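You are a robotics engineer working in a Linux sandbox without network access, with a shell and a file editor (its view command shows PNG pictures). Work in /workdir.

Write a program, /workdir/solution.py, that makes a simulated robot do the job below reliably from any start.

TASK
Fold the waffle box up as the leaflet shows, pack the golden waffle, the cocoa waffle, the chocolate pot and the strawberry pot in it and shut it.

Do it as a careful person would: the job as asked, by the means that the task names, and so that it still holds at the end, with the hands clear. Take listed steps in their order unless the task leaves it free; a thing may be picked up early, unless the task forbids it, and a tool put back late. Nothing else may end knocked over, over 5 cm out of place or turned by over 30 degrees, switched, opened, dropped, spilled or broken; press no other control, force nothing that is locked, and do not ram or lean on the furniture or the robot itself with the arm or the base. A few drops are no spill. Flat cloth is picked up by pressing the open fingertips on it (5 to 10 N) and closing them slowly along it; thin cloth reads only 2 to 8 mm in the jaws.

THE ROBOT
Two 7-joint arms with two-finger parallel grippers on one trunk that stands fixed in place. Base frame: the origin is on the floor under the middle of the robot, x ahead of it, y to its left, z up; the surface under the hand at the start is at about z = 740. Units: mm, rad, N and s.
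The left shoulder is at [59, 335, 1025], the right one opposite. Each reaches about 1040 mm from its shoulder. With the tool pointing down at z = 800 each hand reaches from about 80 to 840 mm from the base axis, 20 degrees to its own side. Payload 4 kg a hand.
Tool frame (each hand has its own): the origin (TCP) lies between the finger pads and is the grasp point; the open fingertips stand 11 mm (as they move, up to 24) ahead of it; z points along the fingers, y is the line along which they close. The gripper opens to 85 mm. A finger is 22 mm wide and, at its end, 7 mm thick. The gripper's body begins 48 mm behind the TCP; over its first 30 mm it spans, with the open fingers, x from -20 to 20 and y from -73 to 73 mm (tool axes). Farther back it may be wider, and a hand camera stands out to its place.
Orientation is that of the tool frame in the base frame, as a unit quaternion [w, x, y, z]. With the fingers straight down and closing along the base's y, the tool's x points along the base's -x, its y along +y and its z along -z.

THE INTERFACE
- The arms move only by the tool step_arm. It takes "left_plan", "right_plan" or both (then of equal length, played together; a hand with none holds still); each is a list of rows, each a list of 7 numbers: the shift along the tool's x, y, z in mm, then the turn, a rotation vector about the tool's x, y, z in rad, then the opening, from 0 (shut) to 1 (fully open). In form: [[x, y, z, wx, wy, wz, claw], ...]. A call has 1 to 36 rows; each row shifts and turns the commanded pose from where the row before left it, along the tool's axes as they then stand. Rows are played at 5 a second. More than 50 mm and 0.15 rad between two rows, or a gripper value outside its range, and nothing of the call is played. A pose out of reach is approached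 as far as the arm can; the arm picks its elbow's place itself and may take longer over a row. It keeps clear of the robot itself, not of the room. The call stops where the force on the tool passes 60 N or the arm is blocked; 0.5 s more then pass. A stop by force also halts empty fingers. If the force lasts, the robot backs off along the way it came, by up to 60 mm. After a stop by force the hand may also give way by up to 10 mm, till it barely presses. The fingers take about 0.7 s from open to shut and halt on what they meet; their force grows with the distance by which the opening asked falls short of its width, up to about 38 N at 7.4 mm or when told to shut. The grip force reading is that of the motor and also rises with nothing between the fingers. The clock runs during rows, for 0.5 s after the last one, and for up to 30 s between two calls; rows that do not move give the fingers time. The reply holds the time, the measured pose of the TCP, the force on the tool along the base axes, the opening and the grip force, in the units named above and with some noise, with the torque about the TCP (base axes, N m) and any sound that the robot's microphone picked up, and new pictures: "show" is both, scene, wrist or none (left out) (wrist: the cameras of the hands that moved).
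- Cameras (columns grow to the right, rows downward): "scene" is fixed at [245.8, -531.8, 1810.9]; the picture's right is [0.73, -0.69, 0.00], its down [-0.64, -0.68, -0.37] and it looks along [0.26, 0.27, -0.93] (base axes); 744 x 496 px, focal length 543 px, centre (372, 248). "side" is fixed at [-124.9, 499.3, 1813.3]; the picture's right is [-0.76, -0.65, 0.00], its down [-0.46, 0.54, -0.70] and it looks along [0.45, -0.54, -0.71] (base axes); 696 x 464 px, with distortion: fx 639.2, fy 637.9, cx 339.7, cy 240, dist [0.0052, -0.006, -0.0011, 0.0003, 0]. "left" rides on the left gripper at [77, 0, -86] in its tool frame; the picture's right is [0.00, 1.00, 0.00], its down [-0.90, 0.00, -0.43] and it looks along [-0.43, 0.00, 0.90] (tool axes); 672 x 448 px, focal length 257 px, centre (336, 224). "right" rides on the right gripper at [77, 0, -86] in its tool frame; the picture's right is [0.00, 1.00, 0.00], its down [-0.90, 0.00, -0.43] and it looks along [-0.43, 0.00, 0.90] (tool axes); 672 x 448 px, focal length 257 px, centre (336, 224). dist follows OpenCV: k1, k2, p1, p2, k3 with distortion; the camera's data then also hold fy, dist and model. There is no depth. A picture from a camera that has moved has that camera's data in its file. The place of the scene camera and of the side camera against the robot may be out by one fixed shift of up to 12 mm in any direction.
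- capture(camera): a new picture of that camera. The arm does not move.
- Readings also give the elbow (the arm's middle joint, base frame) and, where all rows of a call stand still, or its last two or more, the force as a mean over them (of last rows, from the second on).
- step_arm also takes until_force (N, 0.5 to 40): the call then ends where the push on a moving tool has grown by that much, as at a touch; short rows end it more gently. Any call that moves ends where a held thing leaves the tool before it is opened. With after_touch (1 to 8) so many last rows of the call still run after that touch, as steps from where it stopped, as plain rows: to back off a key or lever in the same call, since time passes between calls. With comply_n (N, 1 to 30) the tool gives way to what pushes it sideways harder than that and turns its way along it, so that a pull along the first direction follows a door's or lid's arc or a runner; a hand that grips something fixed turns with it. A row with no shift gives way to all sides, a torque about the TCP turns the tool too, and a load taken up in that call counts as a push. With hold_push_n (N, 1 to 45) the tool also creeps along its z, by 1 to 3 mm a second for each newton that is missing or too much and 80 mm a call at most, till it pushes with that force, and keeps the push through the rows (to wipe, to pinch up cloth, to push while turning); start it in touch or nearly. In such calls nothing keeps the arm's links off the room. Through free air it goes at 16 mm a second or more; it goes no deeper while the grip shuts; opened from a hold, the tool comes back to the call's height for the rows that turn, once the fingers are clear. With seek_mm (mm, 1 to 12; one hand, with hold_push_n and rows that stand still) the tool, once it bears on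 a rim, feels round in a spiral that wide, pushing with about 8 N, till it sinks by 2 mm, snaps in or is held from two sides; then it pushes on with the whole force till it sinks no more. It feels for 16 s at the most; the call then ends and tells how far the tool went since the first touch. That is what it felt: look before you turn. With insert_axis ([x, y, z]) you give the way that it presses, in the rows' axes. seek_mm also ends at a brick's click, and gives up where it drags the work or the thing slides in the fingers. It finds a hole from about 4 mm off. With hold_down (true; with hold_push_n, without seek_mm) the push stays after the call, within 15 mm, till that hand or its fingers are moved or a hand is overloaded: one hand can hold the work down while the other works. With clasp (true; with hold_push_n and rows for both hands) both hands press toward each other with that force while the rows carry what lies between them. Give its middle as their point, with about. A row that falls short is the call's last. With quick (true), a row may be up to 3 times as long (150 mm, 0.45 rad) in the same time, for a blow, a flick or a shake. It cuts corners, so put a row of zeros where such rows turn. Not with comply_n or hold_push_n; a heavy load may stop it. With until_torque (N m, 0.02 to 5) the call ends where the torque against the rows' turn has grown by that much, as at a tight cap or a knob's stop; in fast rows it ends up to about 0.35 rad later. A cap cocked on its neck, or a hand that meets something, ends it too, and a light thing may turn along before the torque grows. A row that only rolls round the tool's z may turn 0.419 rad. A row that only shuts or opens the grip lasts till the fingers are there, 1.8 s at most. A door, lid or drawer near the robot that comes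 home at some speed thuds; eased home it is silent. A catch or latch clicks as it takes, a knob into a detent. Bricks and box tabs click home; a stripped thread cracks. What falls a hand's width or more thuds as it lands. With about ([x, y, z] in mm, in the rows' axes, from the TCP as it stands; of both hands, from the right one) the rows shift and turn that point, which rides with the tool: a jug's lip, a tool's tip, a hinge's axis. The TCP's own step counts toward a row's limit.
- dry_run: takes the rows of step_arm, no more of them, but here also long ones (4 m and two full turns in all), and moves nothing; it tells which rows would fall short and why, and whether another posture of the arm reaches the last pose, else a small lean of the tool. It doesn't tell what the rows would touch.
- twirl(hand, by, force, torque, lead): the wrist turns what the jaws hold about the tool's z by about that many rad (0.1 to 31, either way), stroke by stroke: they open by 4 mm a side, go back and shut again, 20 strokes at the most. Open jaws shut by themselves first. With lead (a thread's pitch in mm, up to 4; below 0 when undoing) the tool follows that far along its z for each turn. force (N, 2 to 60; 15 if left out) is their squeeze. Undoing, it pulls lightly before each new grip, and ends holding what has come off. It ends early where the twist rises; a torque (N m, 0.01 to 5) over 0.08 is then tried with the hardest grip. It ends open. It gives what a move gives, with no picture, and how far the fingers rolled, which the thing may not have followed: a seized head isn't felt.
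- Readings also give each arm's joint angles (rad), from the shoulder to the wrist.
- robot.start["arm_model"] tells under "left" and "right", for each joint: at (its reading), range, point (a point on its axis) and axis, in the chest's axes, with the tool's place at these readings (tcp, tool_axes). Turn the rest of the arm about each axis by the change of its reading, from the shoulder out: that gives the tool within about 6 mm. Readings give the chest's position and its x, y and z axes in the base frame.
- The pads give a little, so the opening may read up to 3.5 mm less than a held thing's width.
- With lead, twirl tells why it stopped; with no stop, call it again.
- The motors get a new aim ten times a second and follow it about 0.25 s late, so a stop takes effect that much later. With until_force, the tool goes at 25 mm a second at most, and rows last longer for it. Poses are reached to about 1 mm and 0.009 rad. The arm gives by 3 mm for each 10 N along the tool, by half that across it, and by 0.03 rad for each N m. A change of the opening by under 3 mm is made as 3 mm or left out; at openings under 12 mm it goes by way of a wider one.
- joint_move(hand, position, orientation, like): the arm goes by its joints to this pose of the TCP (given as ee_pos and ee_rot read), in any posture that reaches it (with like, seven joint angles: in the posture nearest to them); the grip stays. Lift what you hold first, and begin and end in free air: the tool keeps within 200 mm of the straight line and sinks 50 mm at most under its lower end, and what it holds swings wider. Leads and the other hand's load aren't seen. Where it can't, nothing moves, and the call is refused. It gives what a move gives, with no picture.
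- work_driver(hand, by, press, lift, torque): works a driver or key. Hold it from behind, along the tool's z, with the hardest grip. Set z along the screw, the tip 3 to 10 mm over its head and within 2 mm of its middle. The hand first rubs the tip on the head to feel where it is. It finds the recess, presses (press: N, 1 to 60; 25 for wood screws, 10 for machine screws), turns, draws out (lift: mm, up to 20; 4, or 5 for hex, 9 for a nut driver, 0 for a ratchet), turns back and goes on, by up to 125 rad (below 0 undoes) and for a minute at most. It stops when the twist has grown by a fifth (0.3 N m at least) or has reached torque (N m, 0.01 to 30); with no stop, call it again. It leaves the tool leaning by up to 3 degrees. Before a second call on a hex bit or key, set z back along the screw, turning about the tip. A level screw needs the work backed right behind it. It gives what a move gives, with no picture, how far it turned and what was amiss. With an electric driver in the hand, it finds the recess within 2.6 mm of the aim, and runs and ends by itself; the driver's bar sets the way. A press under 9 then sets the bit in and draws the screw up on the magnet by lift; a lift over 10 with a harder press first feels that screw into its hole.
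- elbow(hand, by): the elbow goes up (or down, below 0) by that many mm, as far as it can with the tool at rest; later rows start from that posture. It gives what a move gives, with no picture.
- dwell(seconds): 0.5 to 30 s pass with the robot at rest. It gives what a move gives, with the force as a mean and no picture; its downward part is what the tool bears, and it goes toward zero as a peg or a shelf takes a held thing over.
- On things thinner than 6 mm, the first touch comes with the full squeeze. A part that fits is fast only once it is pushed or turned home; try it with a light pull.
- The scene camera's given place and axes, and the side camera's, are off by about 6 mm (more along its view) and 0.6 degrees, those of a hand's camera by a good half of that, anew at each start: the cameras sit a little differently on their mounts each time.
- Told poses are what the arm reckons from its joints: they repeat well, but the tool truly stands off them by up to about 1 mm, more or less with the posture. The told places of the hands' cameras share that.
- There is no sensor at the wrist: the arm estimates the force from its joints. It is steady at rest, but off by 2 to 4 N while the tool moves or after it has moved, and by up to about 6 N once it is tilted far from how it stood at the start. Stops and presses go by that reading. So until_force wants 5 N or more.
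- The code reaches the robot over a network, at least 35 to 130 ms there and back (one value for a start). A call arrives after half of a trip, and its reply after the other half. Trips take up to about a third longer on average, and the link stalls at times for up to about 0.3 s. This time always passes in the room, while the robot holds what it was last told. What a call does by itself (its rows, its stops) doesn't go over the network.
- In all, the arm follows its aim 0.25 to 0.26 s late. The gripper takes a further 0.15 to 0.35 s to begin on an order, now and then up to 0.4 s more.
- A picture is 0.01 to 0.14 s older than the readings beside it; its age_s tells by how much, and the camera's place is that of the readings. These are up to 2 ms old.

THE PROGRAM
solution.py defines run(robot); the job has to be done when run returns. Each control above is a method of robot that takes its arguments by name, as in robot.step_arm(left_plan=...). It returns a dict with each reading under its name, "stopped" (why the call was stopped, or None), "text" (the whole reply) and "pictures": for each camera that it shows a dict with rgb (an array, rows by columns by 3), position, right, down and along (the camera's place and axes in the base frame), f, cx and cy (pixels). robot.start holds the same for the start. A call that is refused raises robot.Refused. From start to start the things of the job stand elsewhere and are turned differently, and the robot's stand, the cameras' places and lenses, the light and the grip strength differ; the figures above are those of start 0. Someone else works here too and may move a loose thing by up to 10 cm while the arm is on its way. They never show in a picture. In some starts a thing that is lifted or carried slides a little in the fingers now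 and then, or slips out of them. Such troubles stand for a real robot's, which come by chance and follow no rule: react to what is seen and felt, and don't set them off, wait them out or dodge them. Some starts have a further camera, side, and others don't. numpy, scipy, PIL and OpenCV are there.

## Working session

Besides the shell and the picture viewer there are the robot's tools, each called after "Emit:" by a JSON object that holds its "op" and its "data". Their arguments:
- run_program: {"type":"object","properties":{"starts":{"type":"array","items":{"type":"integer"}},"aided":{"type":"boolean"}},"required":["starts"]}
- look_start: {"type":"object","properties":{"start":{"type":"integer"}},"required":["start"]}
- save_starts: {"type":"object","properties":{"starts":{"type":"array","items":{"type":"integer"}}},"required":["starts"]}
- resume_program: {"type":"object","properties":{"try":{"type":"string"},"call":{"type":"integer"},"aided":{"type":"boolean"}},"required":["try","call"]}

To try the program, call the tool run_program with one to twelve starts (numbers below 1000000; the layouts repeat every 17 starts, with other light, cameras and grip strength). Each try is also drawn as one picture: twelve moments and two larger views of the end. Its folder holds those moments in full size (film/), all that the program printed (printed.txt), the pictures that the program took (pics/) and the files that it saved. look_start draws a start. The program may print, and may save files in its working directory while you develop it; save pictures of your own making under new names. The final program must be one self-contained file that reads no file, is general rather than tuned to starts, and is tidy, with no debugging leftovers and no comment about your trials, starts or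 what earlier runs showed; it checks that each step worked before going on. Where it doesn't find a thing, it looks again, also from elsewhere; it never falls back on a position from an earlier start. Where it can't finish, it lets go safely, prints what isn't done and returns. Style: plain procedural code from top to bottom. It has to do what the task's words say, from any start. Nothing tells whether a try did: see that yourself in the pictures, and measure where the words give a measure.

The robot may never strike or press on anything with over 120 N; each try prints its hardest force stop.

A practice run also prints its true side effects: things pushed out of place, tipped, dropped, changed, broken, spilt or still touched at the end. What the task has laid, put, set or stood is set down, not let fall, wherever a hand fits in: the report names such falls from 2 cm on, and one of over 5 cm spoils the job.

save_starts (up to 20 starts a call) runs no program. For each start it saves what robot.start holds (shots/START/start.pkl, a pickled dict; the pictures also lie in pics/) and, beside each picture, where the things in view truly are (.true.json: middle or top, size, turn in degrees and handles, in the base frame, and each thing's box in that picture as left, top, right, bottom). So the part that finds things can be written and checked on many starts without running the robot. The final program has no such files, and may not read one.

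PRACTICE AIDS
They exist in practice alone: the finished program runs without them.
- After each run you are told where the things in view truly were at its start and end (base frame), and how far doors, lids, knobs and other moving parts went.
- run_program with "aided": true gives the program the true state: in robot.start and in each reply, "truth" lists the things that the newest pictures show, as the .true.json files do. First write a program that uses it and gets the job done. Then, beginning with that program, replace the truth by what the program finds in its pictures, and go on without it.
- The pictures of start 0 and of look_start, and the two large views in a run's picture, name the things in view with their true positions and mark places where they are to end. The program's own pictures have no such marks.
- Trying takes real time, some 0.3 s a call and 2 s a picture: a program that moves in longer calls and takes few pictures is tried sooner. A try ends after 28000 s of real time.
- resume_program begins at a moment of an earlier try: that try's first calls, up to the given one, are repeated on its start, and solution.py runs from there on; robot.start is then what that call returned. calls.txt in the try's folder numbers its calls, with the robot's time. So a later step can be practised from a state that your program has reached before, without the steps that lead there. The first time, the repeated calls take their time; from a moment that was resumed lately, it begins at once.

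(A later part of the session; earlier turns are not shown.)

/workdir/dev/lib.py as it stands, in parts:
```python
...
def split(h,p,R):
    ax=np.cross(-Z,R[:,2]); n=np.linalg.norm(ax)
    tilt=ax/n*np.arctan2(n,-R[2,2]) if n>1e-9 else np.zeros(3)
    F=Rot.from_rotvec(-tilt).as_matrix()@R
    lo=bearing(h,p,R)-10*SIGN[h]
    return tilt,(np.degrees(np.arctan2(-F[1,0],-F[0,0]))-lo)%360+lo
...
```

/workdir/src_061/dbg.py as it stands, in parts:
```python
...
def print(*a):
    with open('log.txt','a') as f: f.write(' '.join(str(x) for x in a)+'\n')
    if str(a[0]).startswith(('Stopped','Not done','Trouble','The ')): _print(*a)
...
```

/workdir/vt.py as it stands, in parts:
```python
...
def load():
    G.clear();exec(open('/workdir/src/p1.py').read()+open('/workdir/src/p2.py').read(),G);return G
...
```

```bash
cd /workdir && sed -n '179,188p' runs/065_start121/calls.txt | cut -c1-330; ./lp 065_start121 7 7 130 | grep -E '^#(179|18[0-7])'; ./lp 065_start131 7 7 200;  grep -E '^#(16[5-9]|17[0-3])' runs/065_start131/log.txt | cut -c1-330;  ./lp 065_start119 4 5 150 | sed 's/head pan.*//' | sed -n '14,56p'
```

```text
179 424.4 s capture
180 425.4 s step_arm
181 427.2 s step_arm
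182 429.2 s step_arm
183 430.2 s step_arm
184 435.8 s step_arm
185 436.7 s step_arm
186 438.5 s step_arm
187 440.6 s step_arm
188 444.6 s step_arm
#179 capt left
#180 L 151,263,62 F=1,-1,1 w=66.9/0.0
#181 L 151,263,34 F=0,-1,1 w=66.9/0.0
#182 L 151,263,34 F=-1,-1,2 w=47.7/1.4 STOP stopped in row 5 (left hand): the held thing left the tool; the commanded pose is now 
#183 L 151,263,34 F=-1,-1,2 w=47.1/1.1
#184 L -27,-36,99 F=0,-1,-2 w=47.1/0.7 bw=27
#185 L -27,-36,59 F=0,-0,0 w=47.1/1.2
#186 L -27,-36,31 F=2,0,3 w=47.1/0.9
#187 L -26,-36,102 F=1,1,0 w=57.3/0.0
== 7 call 171 t 411.9
#172 L 0,59,242 F=0,1,-1 w=84.7/0.1
#173 capt left
  > track_box True box 432.5,-130.2,0.5 MISS -0.6,-0.2,0.4
  > see_food golden waffle None
  > see_food golden waffle 523.7,265.9 yaw 92 MISS -3.3,-8.1
#174 L 39,219,170 F=-1,1,0 w=66.8/0.0 left hand out of reach, approached as far as the arm can: row 5 (row 5: joint 6, 7 at its end (1 is at the shoulder); short by 10.0 mm and 0.0 rad)
Trouble: a pose is out of reach for the left hand.
#175 L 39,218,170 F=-1,1,0 w=76.6/0.1
#176 L 4,79,233 F=2,1,1 w=84.7/0.1 left hand out of reach, approached as far as the arm can: row 5 (row 5: joint 6, 7 at its end (1 is at the shoulder); short by 25.0 mm and 0.017 rad)
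Trouble: a pose is out of reach for the left hand.
#177 L 4,79,233 F=2,1,1 w=84.7/0.1
#178 R -4,-332,270 F=0,1,2 w=85.0/0.1
== 7 call 178 t 426.4
#179 L 1,69,238 F=-0,-0,-0 w=84.7/0.1 left hand out of reach, approached as far as the arm can: row 1 (row 1: joint 6, 7 at its end (1 is at the shoulder); short by 13.0 mm and 0.017 rad)
Trouble: a pose is out of reach for the left hand.
#180 L 0,69,238 F=-0,-0,-0 w=84.7/0.1
#181 R -4,-332,270 F=1,1,2 w=85.0/0.0
Not done: packing the waffles and pots, shutting the lid.
#165 dwel
#166 step R 0,-208,218 F=-1,3,1 w=2.1/35.3 q=54,23,52,108,5,58,-6 ey=-195 lid=28 flap=52
#167 step R 0,-186,272 F=0,1,1 w=39.5/0.0 q=59,20,55,101,6,69,-8 ey=-208
#168 step R 0,-223,294 F=-1,2,-1 w=85.0/0.1 q=51,20,75,99,-20,77,-62 ey=-219
#169 capt right box 433.3,-130.0,0.1 miss -1.9,-2.6,0.5
#170 step R -4,-330,270 F=-0,-0,2 w=85.0/0.0 q=19,18,51,98,-14,71,35 ey=-295
#171 step L 1,27,137 F=1,3,-0 w=0.0/33.9 q=16,46,-47,89,-150,-44,111 ey=256
#172 step L 0,59,242 F=0,1,-1 w=84.7/0.1 q=21,75,-114,68,-96,-117,175 ey=202
#173 capt left box 433.2,-130.0,0.1 miss -1.8,-2.7,0.5
#97 L 1,109,17 F=-2,6,3 w=85.0/0.3
#98 L 1,98,49 F=-1,4,-0 w=85.0/0.4 fw=35
#99 L 1,80,65 F=-3,8,10 w=85.4/1.0 fw=58
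#100 L 1,67,74 F=-3,1,3 w=85.0/1.1 ns=78 ffe=101 nfe=91 fw=84 wt=-0 iw=82
#101 L 1,90,73 F=-4,-2,5 w=39.4/2.7 fs=78 fw=88
#102 L 1,83,80 F=-5,-3,34 w=17.6/22.1 fs=85 ns=83 ffe=107 nfe=97 fw=91 iw=98
#103 L 1,83,80 F=-4,-1,28 w=16.8/19.6 iw=101
#104 L 9,81,78 F=-3,6,2 w=10.9/2.5 fs=86 ns=86 ffe=91 nfe=90 wt=4 iw=123 STOP stopped in row 10 (left hand): the force on the tool passed its limit at
Trouble: stopped in row 10 (left hand): the force on the tool passed its limit at 60 N (the readings are from after the stop); the commanded pose is n
#105 L 7,80,150 F=-2,1,-3 w=19.5/0.0 fs=84 ns=84 ffe=84 nfe=83 fw=52 wt=2 iw=93
#106 R 1,-78,134 F=1,-1,-1 w=0.0/20.9
#107 R 1,-78,148 F=1,-1,-2 w=10.1/0.0
== 4 call 107 t 260.2
#108 L -27,329,268 F=-1,-0,-0 w=85.0/0.0
#109 R 1,-76,44 F=1,-2,-0 w=0.0/22.6
#110 R 1,-76,25 F=2,-2,0 w=0.0/22.4
#111 R 0,-76,23 F=3,-2,28 w=0.0/22.7
#112 L -21,133,243 F=-1,-0,0 w=85.0/0.0
#113 capt left
  > track_box False box 467.2,-300.5,-0.0 MISS -10.8,6.1,6.2
#114 L -63,130,284 F=-1,1,1 w=85.0/0.1
#115 capt left
  > track_box True box 473.1,-302.5,-4.9 MISS -4.9,4.1,1.3
#116 R 1,-74,134 F=1,-2,-2 w=0.0/22.8
#117 L -62,325,268 F=-1,-1,-2 w=85.0/0.1
#118 R 0,-76,44 F=1,-2,-1 w=0.0/23.2
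#119 R 1,-76,25 F=2,-1,0 w=0.0/23.1
#120 R 1,-76,23 F=4,-0,29 w=0.0/22.7
#121 L -29,141,243 F=-1,0,0 w=85.0/0.0
#122 capt left
  > track_box False box 473.1,-302.5,-4.9 MISS -4.9,4.1,1.3
#123 L -66,132,284 F=-1,-0,-1 w=85.0/0.0
#124 capt left
  > track_box True box 471.5,-302.2,-4.6 MISS -6.5,4.4,1.6
#125 R 2,-76,23 F=4,-5,30 w=0.0/22.4
#126 L -1,125,93 F=-1,-2,-0 w=85.0/0.1
#127 L -1,112,17 F=-2,2,4 w=85.0/0.7 nfe=81 fw=43 iw=109
#128 L -1,104,17 F=-1,3,5 w=85.0/0.2 nfe=85 fw=51
#129 L -2,93,49 F=-1,-1,0 w=85.0/0.0 nfe=82 iw=93
#130 L -2,74,59 F=-2,0,1 w=85.0/0.2 ns=82 nfe=84 fw=63
#131 L -1,64,73 F=-3,-1,2 w=85.0/0.6 fs=82 ffe=89 nfe=89 fw=86 iw=89
#132 L -1,88,69 F=-3,-2,-0 w=41.0/0.8
#133 L -1,84,61 F=-1,-6,12 w=12.1/25.0 fs=87 ns=87 fw=90 wt=36 iw=124
```

```bash
cd /workdir; python3 - <<'E'
import re,glob
for d in sorted(glob.glob('runs/061*')+glob.glob('runs/065*')):
    t=open(d+'/log.txt').read();st={};o=[];q6={'L':(999,''),'R':(999,'')};step=''
    for l in t.split('\n'):
        if l.startswith('=='): step=l.split()[1]
        for k,v in re.findall(r' (fs|ns|ffe|nfe|fw|iw|wt)=(-?\d+)',l): st[k]=int(v)
        m=re.search(r'step ([LR]) (\S+) F=(\S+) w=(\S+) q=(\S+)',l)
        if m:
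            q=[int(x) for x in m[5].split(',')]
            if q[5]<q6[m[1]][0] and q6[m[1]][0]>0: q6[m[1]]=(q[5],f"s{step}{l.split()[0]} q={m[5]}")
            if step=='4' and m[1]=='L' and len(o)<3 and (o or re.match(r'-?\d,6\d,7\d',m[2])): o.append(f"{st['fs']},{st['ns']} e{st['ffe']},{st['nfe']} z{m[2].split(',')[2]} F{m[3].split(',')[2]}")
    print(d[-3:],' | '.join(o),' minq6 L',q6['L'][1],'R',q6['R'][0])
E
grep -E '^#(1[12][0-9]|13[0-9]|14[0-9]|15[0-9]) step L' runs/065_start131/log.txt | cut -c1-100 | tail -14
```

```text
102 78,78 e94,95 z75 F3 | 80,80 e91,92 z71 F4 | 88,88 e91,90 z60 F13  minq6 L s5#131 q=50,64,-16,72,-1,7,-55 R 14
103 78,80 e94,93 z74 F2 | 81,80 e90,89 z71 F2 | 88,88 e90,89 z60 F16  minq6 L s4#100 q=79,58,35,98,48,5,-105 R 13
107 79,80 e96,96 z74 F2 | 81,80 e90,90 z70 F2 | 88,88 e90,90 z60 F12  minq6 L s4#101 q=23,50,-36,104,20,5,-63 R 14
109 78,80 e95,94 z74 F1 | 80,80 e91,91 z71 F-0 | 88,88 e91,91 z62 F17  minq6 L s5#114 q=44,64,-20,73,-1,8,-49 R 14
110 80,80 e98,93 z73 F2 | 80,81 e90,89 z69 F3 | 84,84 e90,89 z65 F0  minq6 L s5#129 q=39,64,-22,74,-11,10,-33 R 11
112 80,80 e95,95 z73 F1 | 81,80 e89,89 z69 F-0 | 81,80 e89,89 z68 F0  minq6 L s4#106 q=89,58,44,111,38,1,-105 R 5
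119 74,78 e101,91 z74 F3 | 78,78 e101,91 z73 F5 | 85,83 e107,97 z80 F34  minq6 L s5#158 q=50,64,-16,72,-13,9,-41 R 12
121 78,80 e94,91 z72 F1 | 81,80 e90,89 z69 F2 | 84,83 e94,92 z70 F3  minq6 L s5#125 q=39,64,-23,74,-7,10,-37 R 7
122 80,80 e95,96 z74 F-2 | 80,80 e90,91 z70 F-2 | 87,87 e90,91 z60 F10  minq6 L s5#114 q=50,64,-17,72,-5,8,-49 R 14
123 79,79 e94,94 z74 F2 | 80,80 e90,90 z71 F4 | 85,85 e90,90 z64 F3  minq6 L s1#36 q=45,43,-10,111,6,-2,-81 R 28
125 78,80 e96,93 z73 F1 | 81,81 e92,90 z70 F1 | 88,88 e90,90 z57 F14  minq6 L s5#123 q=51,64,-16,72,-10,8,-45 R 12
128 79,80 e92,91 z74 F-1 | 81,81 e89,89 z70 F1 | 88,88 e89,89 z55 F11  minq6 L s1#20 q=6,45,-37,124,-5,0,-27 R 8
130 77,79 e99,95 z74 F1 | 80,81 e97,95 z71 F3 | 88,88 e90,90 z55 F7  minq6 L s5#144 q=40,64,-22,74,-11,9,-34 R 12
131 80,79 e94,92 z74 F0 | 82,82 e89,89 z69 F-1 | 88,88 e89,89 z58 F14  minq6 L s4#104 q=94,58,51,120,33,-5,-102 R 13
132 80,79 e94,94 z74 F1 | 80,81 e90,90 z70 F2 | 88,88 e90,90 z58 F13  minq6 L s5#144 q=39,64,-22,75,-14,9,-30 R 12
133 76,78 e100,95 z73 F-1 | 80,81 e94,90 z69 F2 | 88,88 e90,90 z56 F8  minq6 L s5#123 q=46,64,-19,73,-9,8,-41 R 10
134 78,80 e96,93 z73 F-0 | 80,80 e93,91 z71 F3 | 88,88 e90,91 z57 F9  minq6 L s5#123 q=47,64,-19,73,-8,8,-43 R 13
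135 75,79 e102,93 z74 F0 | 79,80 e102,93 z70 F0 | 90,88 e90,90 z50 F-1  minq6 L s5#146 q=44,64,-19,73,-14,9,-34 R 12
#111 step L -0,332,270 F=-1,1,-0 w=85.0/0.0 q=-28,22,-57,97,-161,-71,147 ey=407
#121 step L -2,-183,46 F=0,0,0 w=0.0/33.7 q=37,62,-32,79,-141,-13,99 ey=114
#122 step L -2,-184,26 F=-1,1,0 w=0.0/33.7 q=37,63,-31,78,-140,-11,98 ey=107
#123 step L -2,-183,23 F=1,1,26 w=0.0/33.6 q=38,63,-28,81,-139,-5,96 ey=104
#126 step L -1,-181,23 F=3,3,26 w=0.0/33.9 q=38,63,-28,81,-139,-5,96 ey=103
#135 step L -1,-181,23 F=-3,1,28 w=0.0/33.6 q=38,63,-29,81,-138,-6,96 ey=106
#144 step L -2,-181,23 F=4,1,26 w=0.0/33.6 q=39,63,-28,81,-138,-5,95 ey=103
#153 step L -0,-180,136 F=0,0,0 w=0.0/33.3 q=34,55,-40,76,-144,-23,102 ey=145
#155 step L 1,28,46 F=-2,2,0 w=0.0/34.1 q=19,53,-40,93,-145,-32,108 ey=228
#156 step L 0,27,26 F=-0,1,0 w=0.0/33.7 q=20,55,-39,94,-143,-30,107 ey=220
#157 step L 0,27,26 F=1,-1,22 w=0.0/34.0 q=21,55,-38,94,-142,-30,106 ey=217
```

```bash
cd /workdir && python3 - <<'E'
import re,glob
for d in sorted(glob.glob('runs/065*')):
    t=open(d+'/log.txt').read();o=[];q5={'L':0,'R':0};step=''
    for l in t.split('\n'):
        if l.startswith('=='): step=l.split()[1];o.append('|') if step in '1234' else 0
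        if step in ('1','2','3','4'):
            if step=='4' and re.search(r'L -?\d,1[12]\d,1[6-9] ',l) and o[-1]!='^': o.append('^')
            o+=[k[0]+v for k,v in re.findall(r' (fs|ns)=(-?\d+)',l)]
        m=re.search(r'step ([LR]) .* q=(\S+)',l)
        if m: q5[m[1]]=max(q5[m[1]],abs(int(m[2].split(',')[4])))
    print(d[-3:],' '.join(o)[:150],q5)
E
./lp 065_start135 4 4 140 | sed 's/head pan.*//' | sed -n '10,22p'; grep -o '"range.*' start0/*.json 2>/dev/null | head -1; python3 -c "
import pickle,glob
s=pickle.load(open(glob.glob('/workdir/shots/*/start.pkl')[0],'rb'));import numpy as np;print(np.degrees(s['arm_model']['left']['range']).round())"
```

```text
119 | n140 n142 n83 n90 n83 f141 f143 f84 | n80 n78 f81 f79 | n82 n80 f74 | ^ n78 f78 f85 n83 f86 n86 f84 n84 | ^ n82 f82 f87 n87 f89 n89 {'L': 94, 'R': 48}
121 | n142 n144 n84 n90 n84 f140 f142 f83 | n81 n79 f80 f79 | n82 n80 f81 f78 | ^ f81 f84 n83 f88 n88 {'L': 78, 'R': 61}
122 | n141 n143 n84 f141 f143 f84 | n80 f80 | | ^ f87 n87 f89 n89 {'L': 94, 'R': 52}
123 | n141 n143 n84 f141 f144 f84 | n81 n78 f81 f80 | n81 n79 f82 f81 f79 | ^ f80 n80 f85 n85 f88 n88 {'L': 52, 'R': 32}
125 | n142 n144 n84 n90 n84 f141 f143 f84 | n81 n80 f80 | n82 n80 f78 | ^ f81 n81 f88 n88 {'L': 54, 'R': 59}
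128 | f141 f144 f84 f90 f84 n142 n145 n85 | n80 n78 f82 f80 | n81 n80 f81 f79 | ^ f81 n81 f88 n88 {'L': 88, 'R': 39}
130 | n141 n143 n84 n90 n84 f140 f142 f83 | n81 n79 f78 | n81 n79 f77 | ^ f80 n81 f88 n88 {'L': 78, 'R': 51}
131 | n142 n144 n84 n90 n84 f140 f142 f83 | n82 n79 f80 f78 | n81 n79 f81 f80 | ^ f82 n82 f88 n88 {'L': 161, 'R': 71}
132 | n141 n143 n84 n90 n84 f140 f142 f83 | n79 f79 | n81 n79 f82 f80 | ^ n81 f88 n88 {'L': 80, 'R': 57}
133 | n142 n143 n84 n90 n84 f140 f142 f83 | n81 n79 f80 | n80 n78 f76 | ^ f80 n81 f88 n88 {'L': 89, 'R': 61}
134 | n141 n143 n84 n90 n84 f141 f143 f84 | n80 n79 f80 f78 | n82 n80 f80 f78 | ^ f80 f88 n88 {'L': 88, 'R': 54}
135 | n141 n142 n83 n90 n83 f140 f141 f83 | n81 n79 f80 f78 | n81 n79 f75 | ^ f79 n80 f90 n88 f89 {'L': 87, 'R': 53}
#94 capt left
  > panel_angle inner wall 90 true 91.6
#95 L 0,127,94 F=-1,2,1 w=85.2/0.0
#96 L 0,115,18 F=0,0,2 w=85.2/0.1
#97 L 0,109,17 F=-2,7,4 w=85.5/0.0
#98 L 0,98,50 F=0,5,2 w=85.5/0.3 fw=34
#99 L 1,81,66 F=-2,10,11 w=85.5/0.4 fw=58
#100 L 1,66,74 F=-0,4,0 w=85.2/0.4 ffe=102 nfe=93 fw=86 iw=81
#101 L 0,91,70 F=-0,1,0 w=40.0/0.5 fs=79 ns=80 fw=90
#102 L -1,91,50 F=-0,-0,-1 w=6.0/23.0 fs=90 ns=88 ffe=90 nfe=90 wt=52 iw=128 STOP stopped in row 27 (left hand): the held thing left the too
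#103 R 1,-79,23 F=2,1,27 w=0.0/17.0
#104 L -1,91,50 F=-2,-1,1 w=6.0/23.2 wt=53
#105 L 0,89,53 F=1,-2,-3 w=9.2/1.8 wt=44
[[-175.  175.]
 [-126.  126.]
 [-175.  175.]
 [   2.  145.]
 [-175.  175.]
 [-117.  117.]
 [-175.  175.]]
```

```bash
cd /workdir && for r in 119 130 135; do echo $r; ./lp 065_start$r 4 8 130 | sed 's/head pan.*//' | awk '/click/{on=1} on' | grep -E 'wt=|^==' | cut -c1-90; done
```

```text
119
#142 L 21,87,26 F=-9,6,27 w=14.0/0.2 wt=88 iw=93 heard: click, click
#143 L 21,90,35 F=-4,1,-2 w=13.7/0.1 wt=82 iw=97
== 5 call 144 t 323.4
== 6 call 187 t 421.9
== 7 call 206 t 466.4
== 8 call 254 t 568.3
130
#107 L 22,89,26 F=-6,3,27 w=14.4/0.1 wt=87 iw=92 heard: click, click
#108 L 21,91,36 F=-0,2,0 w=13.9/0.1 wt=85 iw=94
== 5 call 109 t 261.8
== 6 call 152 t 361.7
#164 R -1,-90,263 F=-2,-1,-7 w=1.9/15.0 wt=80 iw=99 bw=69 lid=20 flap=30
== 7 call 171 t 409.3
== 8 call 219 t 515.5
135
#109 L 23,89,28 F=-5,4,27 w=14.0/0.0 wt=88 iw=92 heard: click, click
#110 L 22,90,35 F=-1,1,1 w=13.7/0.0 wt=85 iw=94
== 5 call 111 t 264.0
== 6 call 154 t 359.5
#166 R -1,-90,261 F=-3,0,-7 w=2.0/16.5 wt=82 iw=97 bw=74 lid=15 flap=31
== 7 call 173 t 403.9
== 8 call 222 t 501.1
```

```bash
cd /workdir && ls && cat b && wc -l src/*.py && cat src/p1.py
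```

```text
__pycache__
b
dev
frames.pkl
kin.py
last
lg
lp
mk
needs.py
pics
runs
shots
sm
sm2
solution.py
src
src_057
src_061
start0
t1.py
t10.py
t11.py
t2.py
t3.py
t4.py
t5.py
t6.py
t7.py
t8.py
t9.py
tools.py
v
vt.py
x1.py
#!/usr/bin/env python3
"""./b [t|v|f] [-r TRY STEP] [-o 'dict'] [-x extra.py]"""
import sys,pickle,base64,glob,os,py_compile
os.chdir('/workdir');a=sys.argv[1:]
fs={'t':['p1','p2t','p3','dbg'],'v':['p1','p2','p3','dbg'],'f':['p1','p2','p3']}[a[0]]
s=''.join(open(f'src/{f}.py').read() for f in fs)
if '-x' in a: s+=open(a[a.index('-x')+1]).read()
if '-o' in a: s+='\nOPT='+a[a.index('-o')+1]+'\n'
if '-r' in a:
    i=a.index('-r');d=glob.glob(f'runs/{a[i+1]}*')[0];f=open(d+'/state.pkl','rb')
    while True:
        st=pickle.load(f)
        if str(st['tag'])==a[i+2]: break
    print(d,'resume at call',st['D']['n'])
    s=s.replace('RESUME=None','RESUME='+repr(base64.b64encode(pickle.dumps(st)).decode()))
open('solution.py','w').write(s);py_compile.compile('solution.py',doraise=True)
   90 src/dbg.py
  316 src/p1.py
  364 src/p2.py
   35 src/p2t.py
  441 src/p3.py
 1246 total
"""Fold a waffle box from its flat blank, pack two waffles and two pots in it and shut it.

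Lengths are in mm and angles in degrees. The box frame has its origin on the table under the
middle of the box's floor; v points to the front wall and u to the side away from the robot.
Directions along the table are compass angles in that frame (0 is +u, 90 is +v).
A pose of a hand is (TCP position, tool axes, gap between the pads).
"""
import re

import cv2
import numpy as np
from scipy.optimize import least_squares
from scipy.spatial.transform import Rotation

HANDS = ('left', 'right')
SIDE = {'left': 1, 'right': -1}
OTHER = {'left': 'right', 'right': 'left'}
X, Y, Z = np.eye(3)
SHOULDER = {hand: np.array([59.0, 335.0 * SIDE[hand], 1025.0]) for hand in HANDS}
DOWN = np.diag([-1.0, 1.0, -1.0])
TABLE = 740.0
CARD = 1.4
OPEN = 85.0
MAP_CELL = 4
FLOOR_U, FLOOR_V = 88.4, 92.0
LID_U, LID_LENGTH, WALL = 85.3, 177.0, 54.0
SIGN = {'far': 1, 'near': -1}
TRAY = 4.0

# Each piece of food: its width, the gap that grips it, the fingertips' height over its foot, its place.
FOOD = {'golden waffle': dict(width=53, grip=46.5, height=8, place=(-26.5, -36)),
        'cocoa waffle': dict(width=55, grip=48.5, height=8, place=(-26.5, 28)),
        'chocolate pot': dict(width=48, grip=44, height=10, place=(49.5, -36)),
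        'strawberry pot': dict(width=48, grip=44, height=10, place=(49.5, 28))}

# What steps need of the box's place: spots (u, v, free distance) and wrists in reach (hand, u, v, height).
LID_SPOTS = [(131, -205, 5), (131, -300, 5), (70, -369, 5)]
SIDE_NEEDS = {'far': ([(141, 0, 28)], [('right', 150, -85, 320), ('left', 0, 217, 290)]),
              'near': ([(-141, 0, 24)], [('left', -150, 85, 320), ('right', 40, -212, 295), ('right', -90, 0, 350)])}
FRONT_NEEDS = ([(141, 0, 28), (-141, 0, 24), (125, -135, 40), (0, 205, 30), (-85, 205, 8), (85, 205, 8), *LID_SPOTS],
               [*SIDE_NEEDS['far'][1], *SIDE_NEEDS['near'][1], ('right', -122, -195, 340), ('left', 122, 200, 410)])
LID_NEEDS = ([(131, -255, 30), (-131, -255, 24), (0, -369, 26), (0, 130, 15), (-88, 92, 10), (88, 92, 10), *LID_SPOTS],
             [('right', -145, -340, 320), ('right', 145, -340, 390), ('left', -36, 2, 265), ('left', 50, -34, 410)])

S = {}  # what the program knows: readings, aims of the hands, place and shape of the box


class Trouble(Exception):
    """A move or a step did not go as it should."""


# ---------------------------------------------------------------- geometry

def vec(*values):
    return np.array(values, float)


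def cos_sin(angle):
    return np.cos(np.radians(angle)), np.sin(np.radians(angle))


def compass(angle):
    return vec(*cos_sin(angle), 0)


def turn(axis, angle):
    return Rotation.from_rotvec(axis / np.linalg.norm(axis) * np.radians(angle)).as_matrix()


def box_axes():
    return turn(Z, S['box'][2])


def to_world(points, box=None):
    x, y, yaw = S['box'] if box is None else box
    return np.asarray(points, float) @ turn(Z, yaw).T + vec(x, y, TABLE)


def to_box(points):
    return (np.asarray(points, float) - to_world((0, 0, 0))) @ box_axes()


def attitude(yaw, lean=0, toward=90):
    """Tool axes: fingers down and turned by yaw, then the wrist leans toward a compass angle."""
    return box_axes() @ turn(np.cross(Z, compass(toward)), lean) @ turn(Z, yaw) @ DOWN


def tip_depth(gap):
    """How far the fingertips stand ahead of the TCP."""
    return np.sqrt(57.5 ** 2 - (gap / 2 - 5.7) ** 2) - 32.8


def tips_at(point, axes, gap=0.0, x=0.0, y=0.0):
    """The pose that puts the spot (x, y) of the fingers' end on a point of the box frame."""
    return to_world(point) - axes @ vec(x, y, tip_depth(gap)), axes, gap


def raised(pose, by):
    return pose[0] + by * Z, pose[1], pose[2]


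def with_gap(pose, gap):
    return pose[0], pose[1], gap


def ramp(pose_of, keys, rows):
    """Poses for values that run through the keys, with so many rows from each key to the next."""
    return [pose_of(*(vec(*a) + (vec(*b) - vec(*a)) * k / n))
            for a, b, n in zip(keys, keys[1:], rows) for k in range(1, n + 1)]


# ---------------------------------------------------------------- the arms

def measured(hand):
    reply = S['reply']
    w, x, y, z = reply[hand + '_ee_rot']
    return vec(*reply[hand + '_ee_pos']), Rotation.from_quat([x, y, z, w]).as_matrix()


def jaw_width(hand):
    return S['reply'][hand + '_gripper_width']


def forward(hand, joints):
    """TCP, tool axes, and a point on and the direction of each joint's axis."""
    model = S['model'][hand]
    axes, shift, points, directions = np.eye(3), vec(*S['reply']['chest position']), [], []
    for axis, point, angle in zip(vec(*model['axis']), vec(*model['point']), joints - vec(*model['at'])):
        points.append(axes @ point + shift)
        directions.append(axes @ axis)
        step = Rotation.from_rotvec(axis * angle).as_matrix()
        shift, axes = axes @ (point - step @ point) + shift, axes @ step
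    return axes @ model['tcp'] + shift, axes @ vec(*model['tool_axes']).T, vec(*points), vec(*directions)


def shoulder_to_wrist(hand, pose):
    return pose[0] - 310 * pose[1][:, 2] - SHOULDER[hand]


def tilt_and_yaw(hand, pose):
    """Split the tool's axes into a tilt and a yaw that lies in the range of the last joint."""
    axes = pose[1]
    normal = np.cross(-Z, axes[:, 2])
    size = np.linalg.norm(normal)
    tilt = normal / size * np.arctan2(size, -axes[2, 2]) if size > 1e-9 else np.zeros(3)
    level = Rotation.from_rotvec(-tilt).as_matrix() @ axes
    arm = shoulder_to_wrist(hand, pose)
    lowest = np.degrees(np.arctan2(arm[1], arm[0])) - 10 * SIDE[hand]
    return tilt, (np.degrees(np.arctan2(-level[1, 0], -level[0, 0])) - lowest) % 360 + lowest


def posture(hand, pose):
    """Joint angles for a pose, with the elbow up."""
    arm, side = shoulder_to_wrist(hand, pose), SIDE[hand]
    bearing = np.degrees(np.arctan2(arm[1], arm[0]))
    joints = np.radians([-side * bearing - 14, 35, -20, 90, 0, 60,
                         side * (180 - tilt_and_yaw(hand, pose)[1] + bearing)])
    for _ in range(60):
        place, axes, points, directions = forward(hand, joints)
        miss = np.r_[pose[0] - place, 300 * Rotation.from_matrix(pose[1] @ axes.T).as_rotvec()]
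        if np.linalg.norm(miss) < 0.5:
            break
        jacobian = np.c_[np.cross(directions, place - points), 300 * directions].T
        jacobian[:, 2] = 0
        step = jacobian.T @ np.linalg.solve(jacobian @ jacobian.T + 200 * np.eye(6), miss)
        joints = joints + step * min(1, 0.3 / np.abs(step).max())
    return joints


def pressing(hand, pose, force):
    """The aim at which the springy arm, stopped at this pose, pushes with up to a force (box frame)."""
    place, _, points, directions = forward(hand, posture(hand, pose))
    jacobian = np.cross(directions, place - points)
    along = pose[1][:, 2]
    give = 0.16 * np.eye(3) + 0.14 * np.outer(along, along)
    give += jacobian.T @ np.diag([1e-6] * 4 + [1.67e-6] * 3) @ jacobian
    beyond = give @ box_axes() @ vec(*force)
    return pose[0] + beyond * min(1, 31 / np.linalg.norm(beyond)), pose[1], pose[2]


def route(hand, poses, step=40):
    """One pose a row, from the hand's present aim through the given poses."""
    rows, last = [], S['aim'][hand]
    for pose in poses:
        (tilt0, yaw0), (tilt1, yaw1) = tilt_and_yaw(hand, last), tilt_and_yaw(hand, pose)
        angle = np.linalg.norm(tilt1 - tilt0) + np.radians(abs(yaw1 - yaw0))
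        count = max(1, int(np.ceil(max(np.linalg.norm(pose[0] - last[0]) / step, angle / 0.14) - 1e-6)))
        for part in np.arange(1, count + 1) / count:
            tilt = Rotation.from_rotvec(tilt0 + (tilt1 - tilt0) * part).as_matrix()
            rows.append((last[0] + (pose[0] - last[0]) * part,
                         tilt @ turn(Z, yaw0 + (yaw1 - yaw0) * part) @ DOWN, pose[2]))
        last = pose
    return rows


def take(reply):
    S['reply'] = reply
    S['clicks'] += sum(line.count('click') for line in reply['text'].split('\n') if line.startswith('heard'))
    return reply


def play(hand, rows, **options):
    """Play the rows; gives the last reply. Goes on where card merely slid out from the fingers."""
    while True:
        part, rows = rows[:36], rows[36:]
        plan, last = [], S['aim'][hand]
        for pose in part:
            twist = Rotation.from_matrix(last[1].T @ pose[1]).as_rotvec()
            plan.append([float(x) for x in (*(last[1].T @ (pose[0] - last[0])), *twist, pose[2] / OPEN)])
            last = pose
        reply = take(S['robot'].step_arm(**{hand + '_plan': plan}, **options))
        S['aim'][hand] = last
        stopped = reply['stopped']
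        if stopped:
            played = re.search(r'row (\d+)', stopped)
            row = min(int(played[1]), len(part)) - 1 if played else 0
            S['aim'][hand] = part[row]
            for each in HANDS:
                S['aim'][each] = (*measured(each), S['aim'][each][2])
            if 'left the tool' in stopped:
                if S['carrying']:
                    S['carrying'] = False
                    raise Trouble('the food slipped from the fingers')
                if S['hold'] and S['hold'][0] != hand:
                    brace()
                rows = route(hand, part[row:] + rows)
            elif 'until_force' in options:
                return reply
            else:
                raise Trouble(stopped)
        elif 'out of reach' in reply['text']:
            S['aim'][hand] = (*measured(hand), last[2])
            raise Trouble('a pose is out of reach for the %s hand' % hand)
        if not rows:
            return reply


def move(hand, *poses, step=40, **options):
    return play(hand, route(hand, poses, step), **options)


def wait(seconds):
    take(S['robot'].dwell(seconds=seconds))


def swing_to(hand, pose):
    """Go to a pose by the joints, ending with the elbow up."""
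    x, y, z, w = (float(q) for q in Rotation.from_matrix(pose[1]).as_quat())
    try:
        take(S['robot'].joint_move(hand=hand, position=[float(p) for p in pose[0]], orientation=[w, x, y, z],
                                   like=[float(q) for q in posture(hand, pose)]))
        S['aim'][hand] = (pose[0], pose[1], S['aim'][hand][2])
    except S['robot'].Refused:
        move(hand, pose)


def travel(hand, pose, height=130, settle=0):
    """Go to a pose without the fingertips passing under the given height on the way."""
    path = []
    for end in (S['aim'][hand], pose):
        short = height - (end[0][2] + tip_depth(end[2]) * end[1][2, 2] - TABLE)
        if short > 1:
            path.append(raised(end, short))
    move(hand, *path, *[pose] * (1 + settle))


def within_reach(hand, pose):
    """The pose, shifted along the table if need be to where the arm is neither stretched nor cramped."""
    arm = shoulder_to_wrist(hand, pose)
    wanted = np.sqrt(max(np.clip(np.linalg.norm(arm), 290, 690) ** 2 - arm[2] ** 2, 250 ** 2))
    return pose[0] + vec(*arm[:2], 0) * (wanted / np.linalg.norm(arm[:2]) - 1), pose[1], pose[2]


def park(hand, height=130):
    x, y, _ = S['box']
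    place = vec(min(x, 440), y + 330 * SIDE[hand], TABLE + 270)
    travel(hand, within_reach(hand, (place, turn(Z, 180) @ DOWN, OPEN)), height)


def hold_down(hand, u, v, lean, toward, force):
    """Pin the card to the table with the shut fingertips."""
    axes = attitude(180, lean, toward)
    spot = tips_at((u, v, CARD + 7 * abs(axes[2, 1]) + 11 * abs(axes[2, 0])), axes)
    travel(hand, raised(spot, 20))
    move(hand, raised(spot, 4), spot)
    S['hold'] = (hand, spot, force)
    brace()


def brace(along_u=0, along_v=0):
    """Press with the holding hand, leaning a little against the other hand's next push."""
    hand, spot, force = S['hold']
    aim = pressing(hand, spot, (along_u, along_v, -force))
    move(hand, aim, aim, step=5)


def release():
    if S['hold']:
        hand, spot, _ = S['hold']
        S['hold'] = None
        move(hand, spot, raised(spot, 10), raised(spot, 110))


def withdraw(hand):
    """Let go of whatever the hand has, setting food down first, and lift the hand clear."""
    try:
        if S['hold'] and S['hold'][0] == hand:
            release()
        if S['carrying'] and hand == 'left':
            S['carrying'] = False
            move(hand, raised(S['aim'][hand], TABLE + 28 - S['aim'][hand][0][2]), step=5, until_force=6)
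        place, axes, gap = S['aim'][hand]
        pose = place, axes, min(gap + 10, OPEN)
        move(hand, *[pose] * 3, raised(pose, max(0, TABLE + 150 - place[2])))
    except (Trouble, S['robot'].Refused) as trouble:
        print('The %s hand is not clear: %s.' % (hand, trouble))
```

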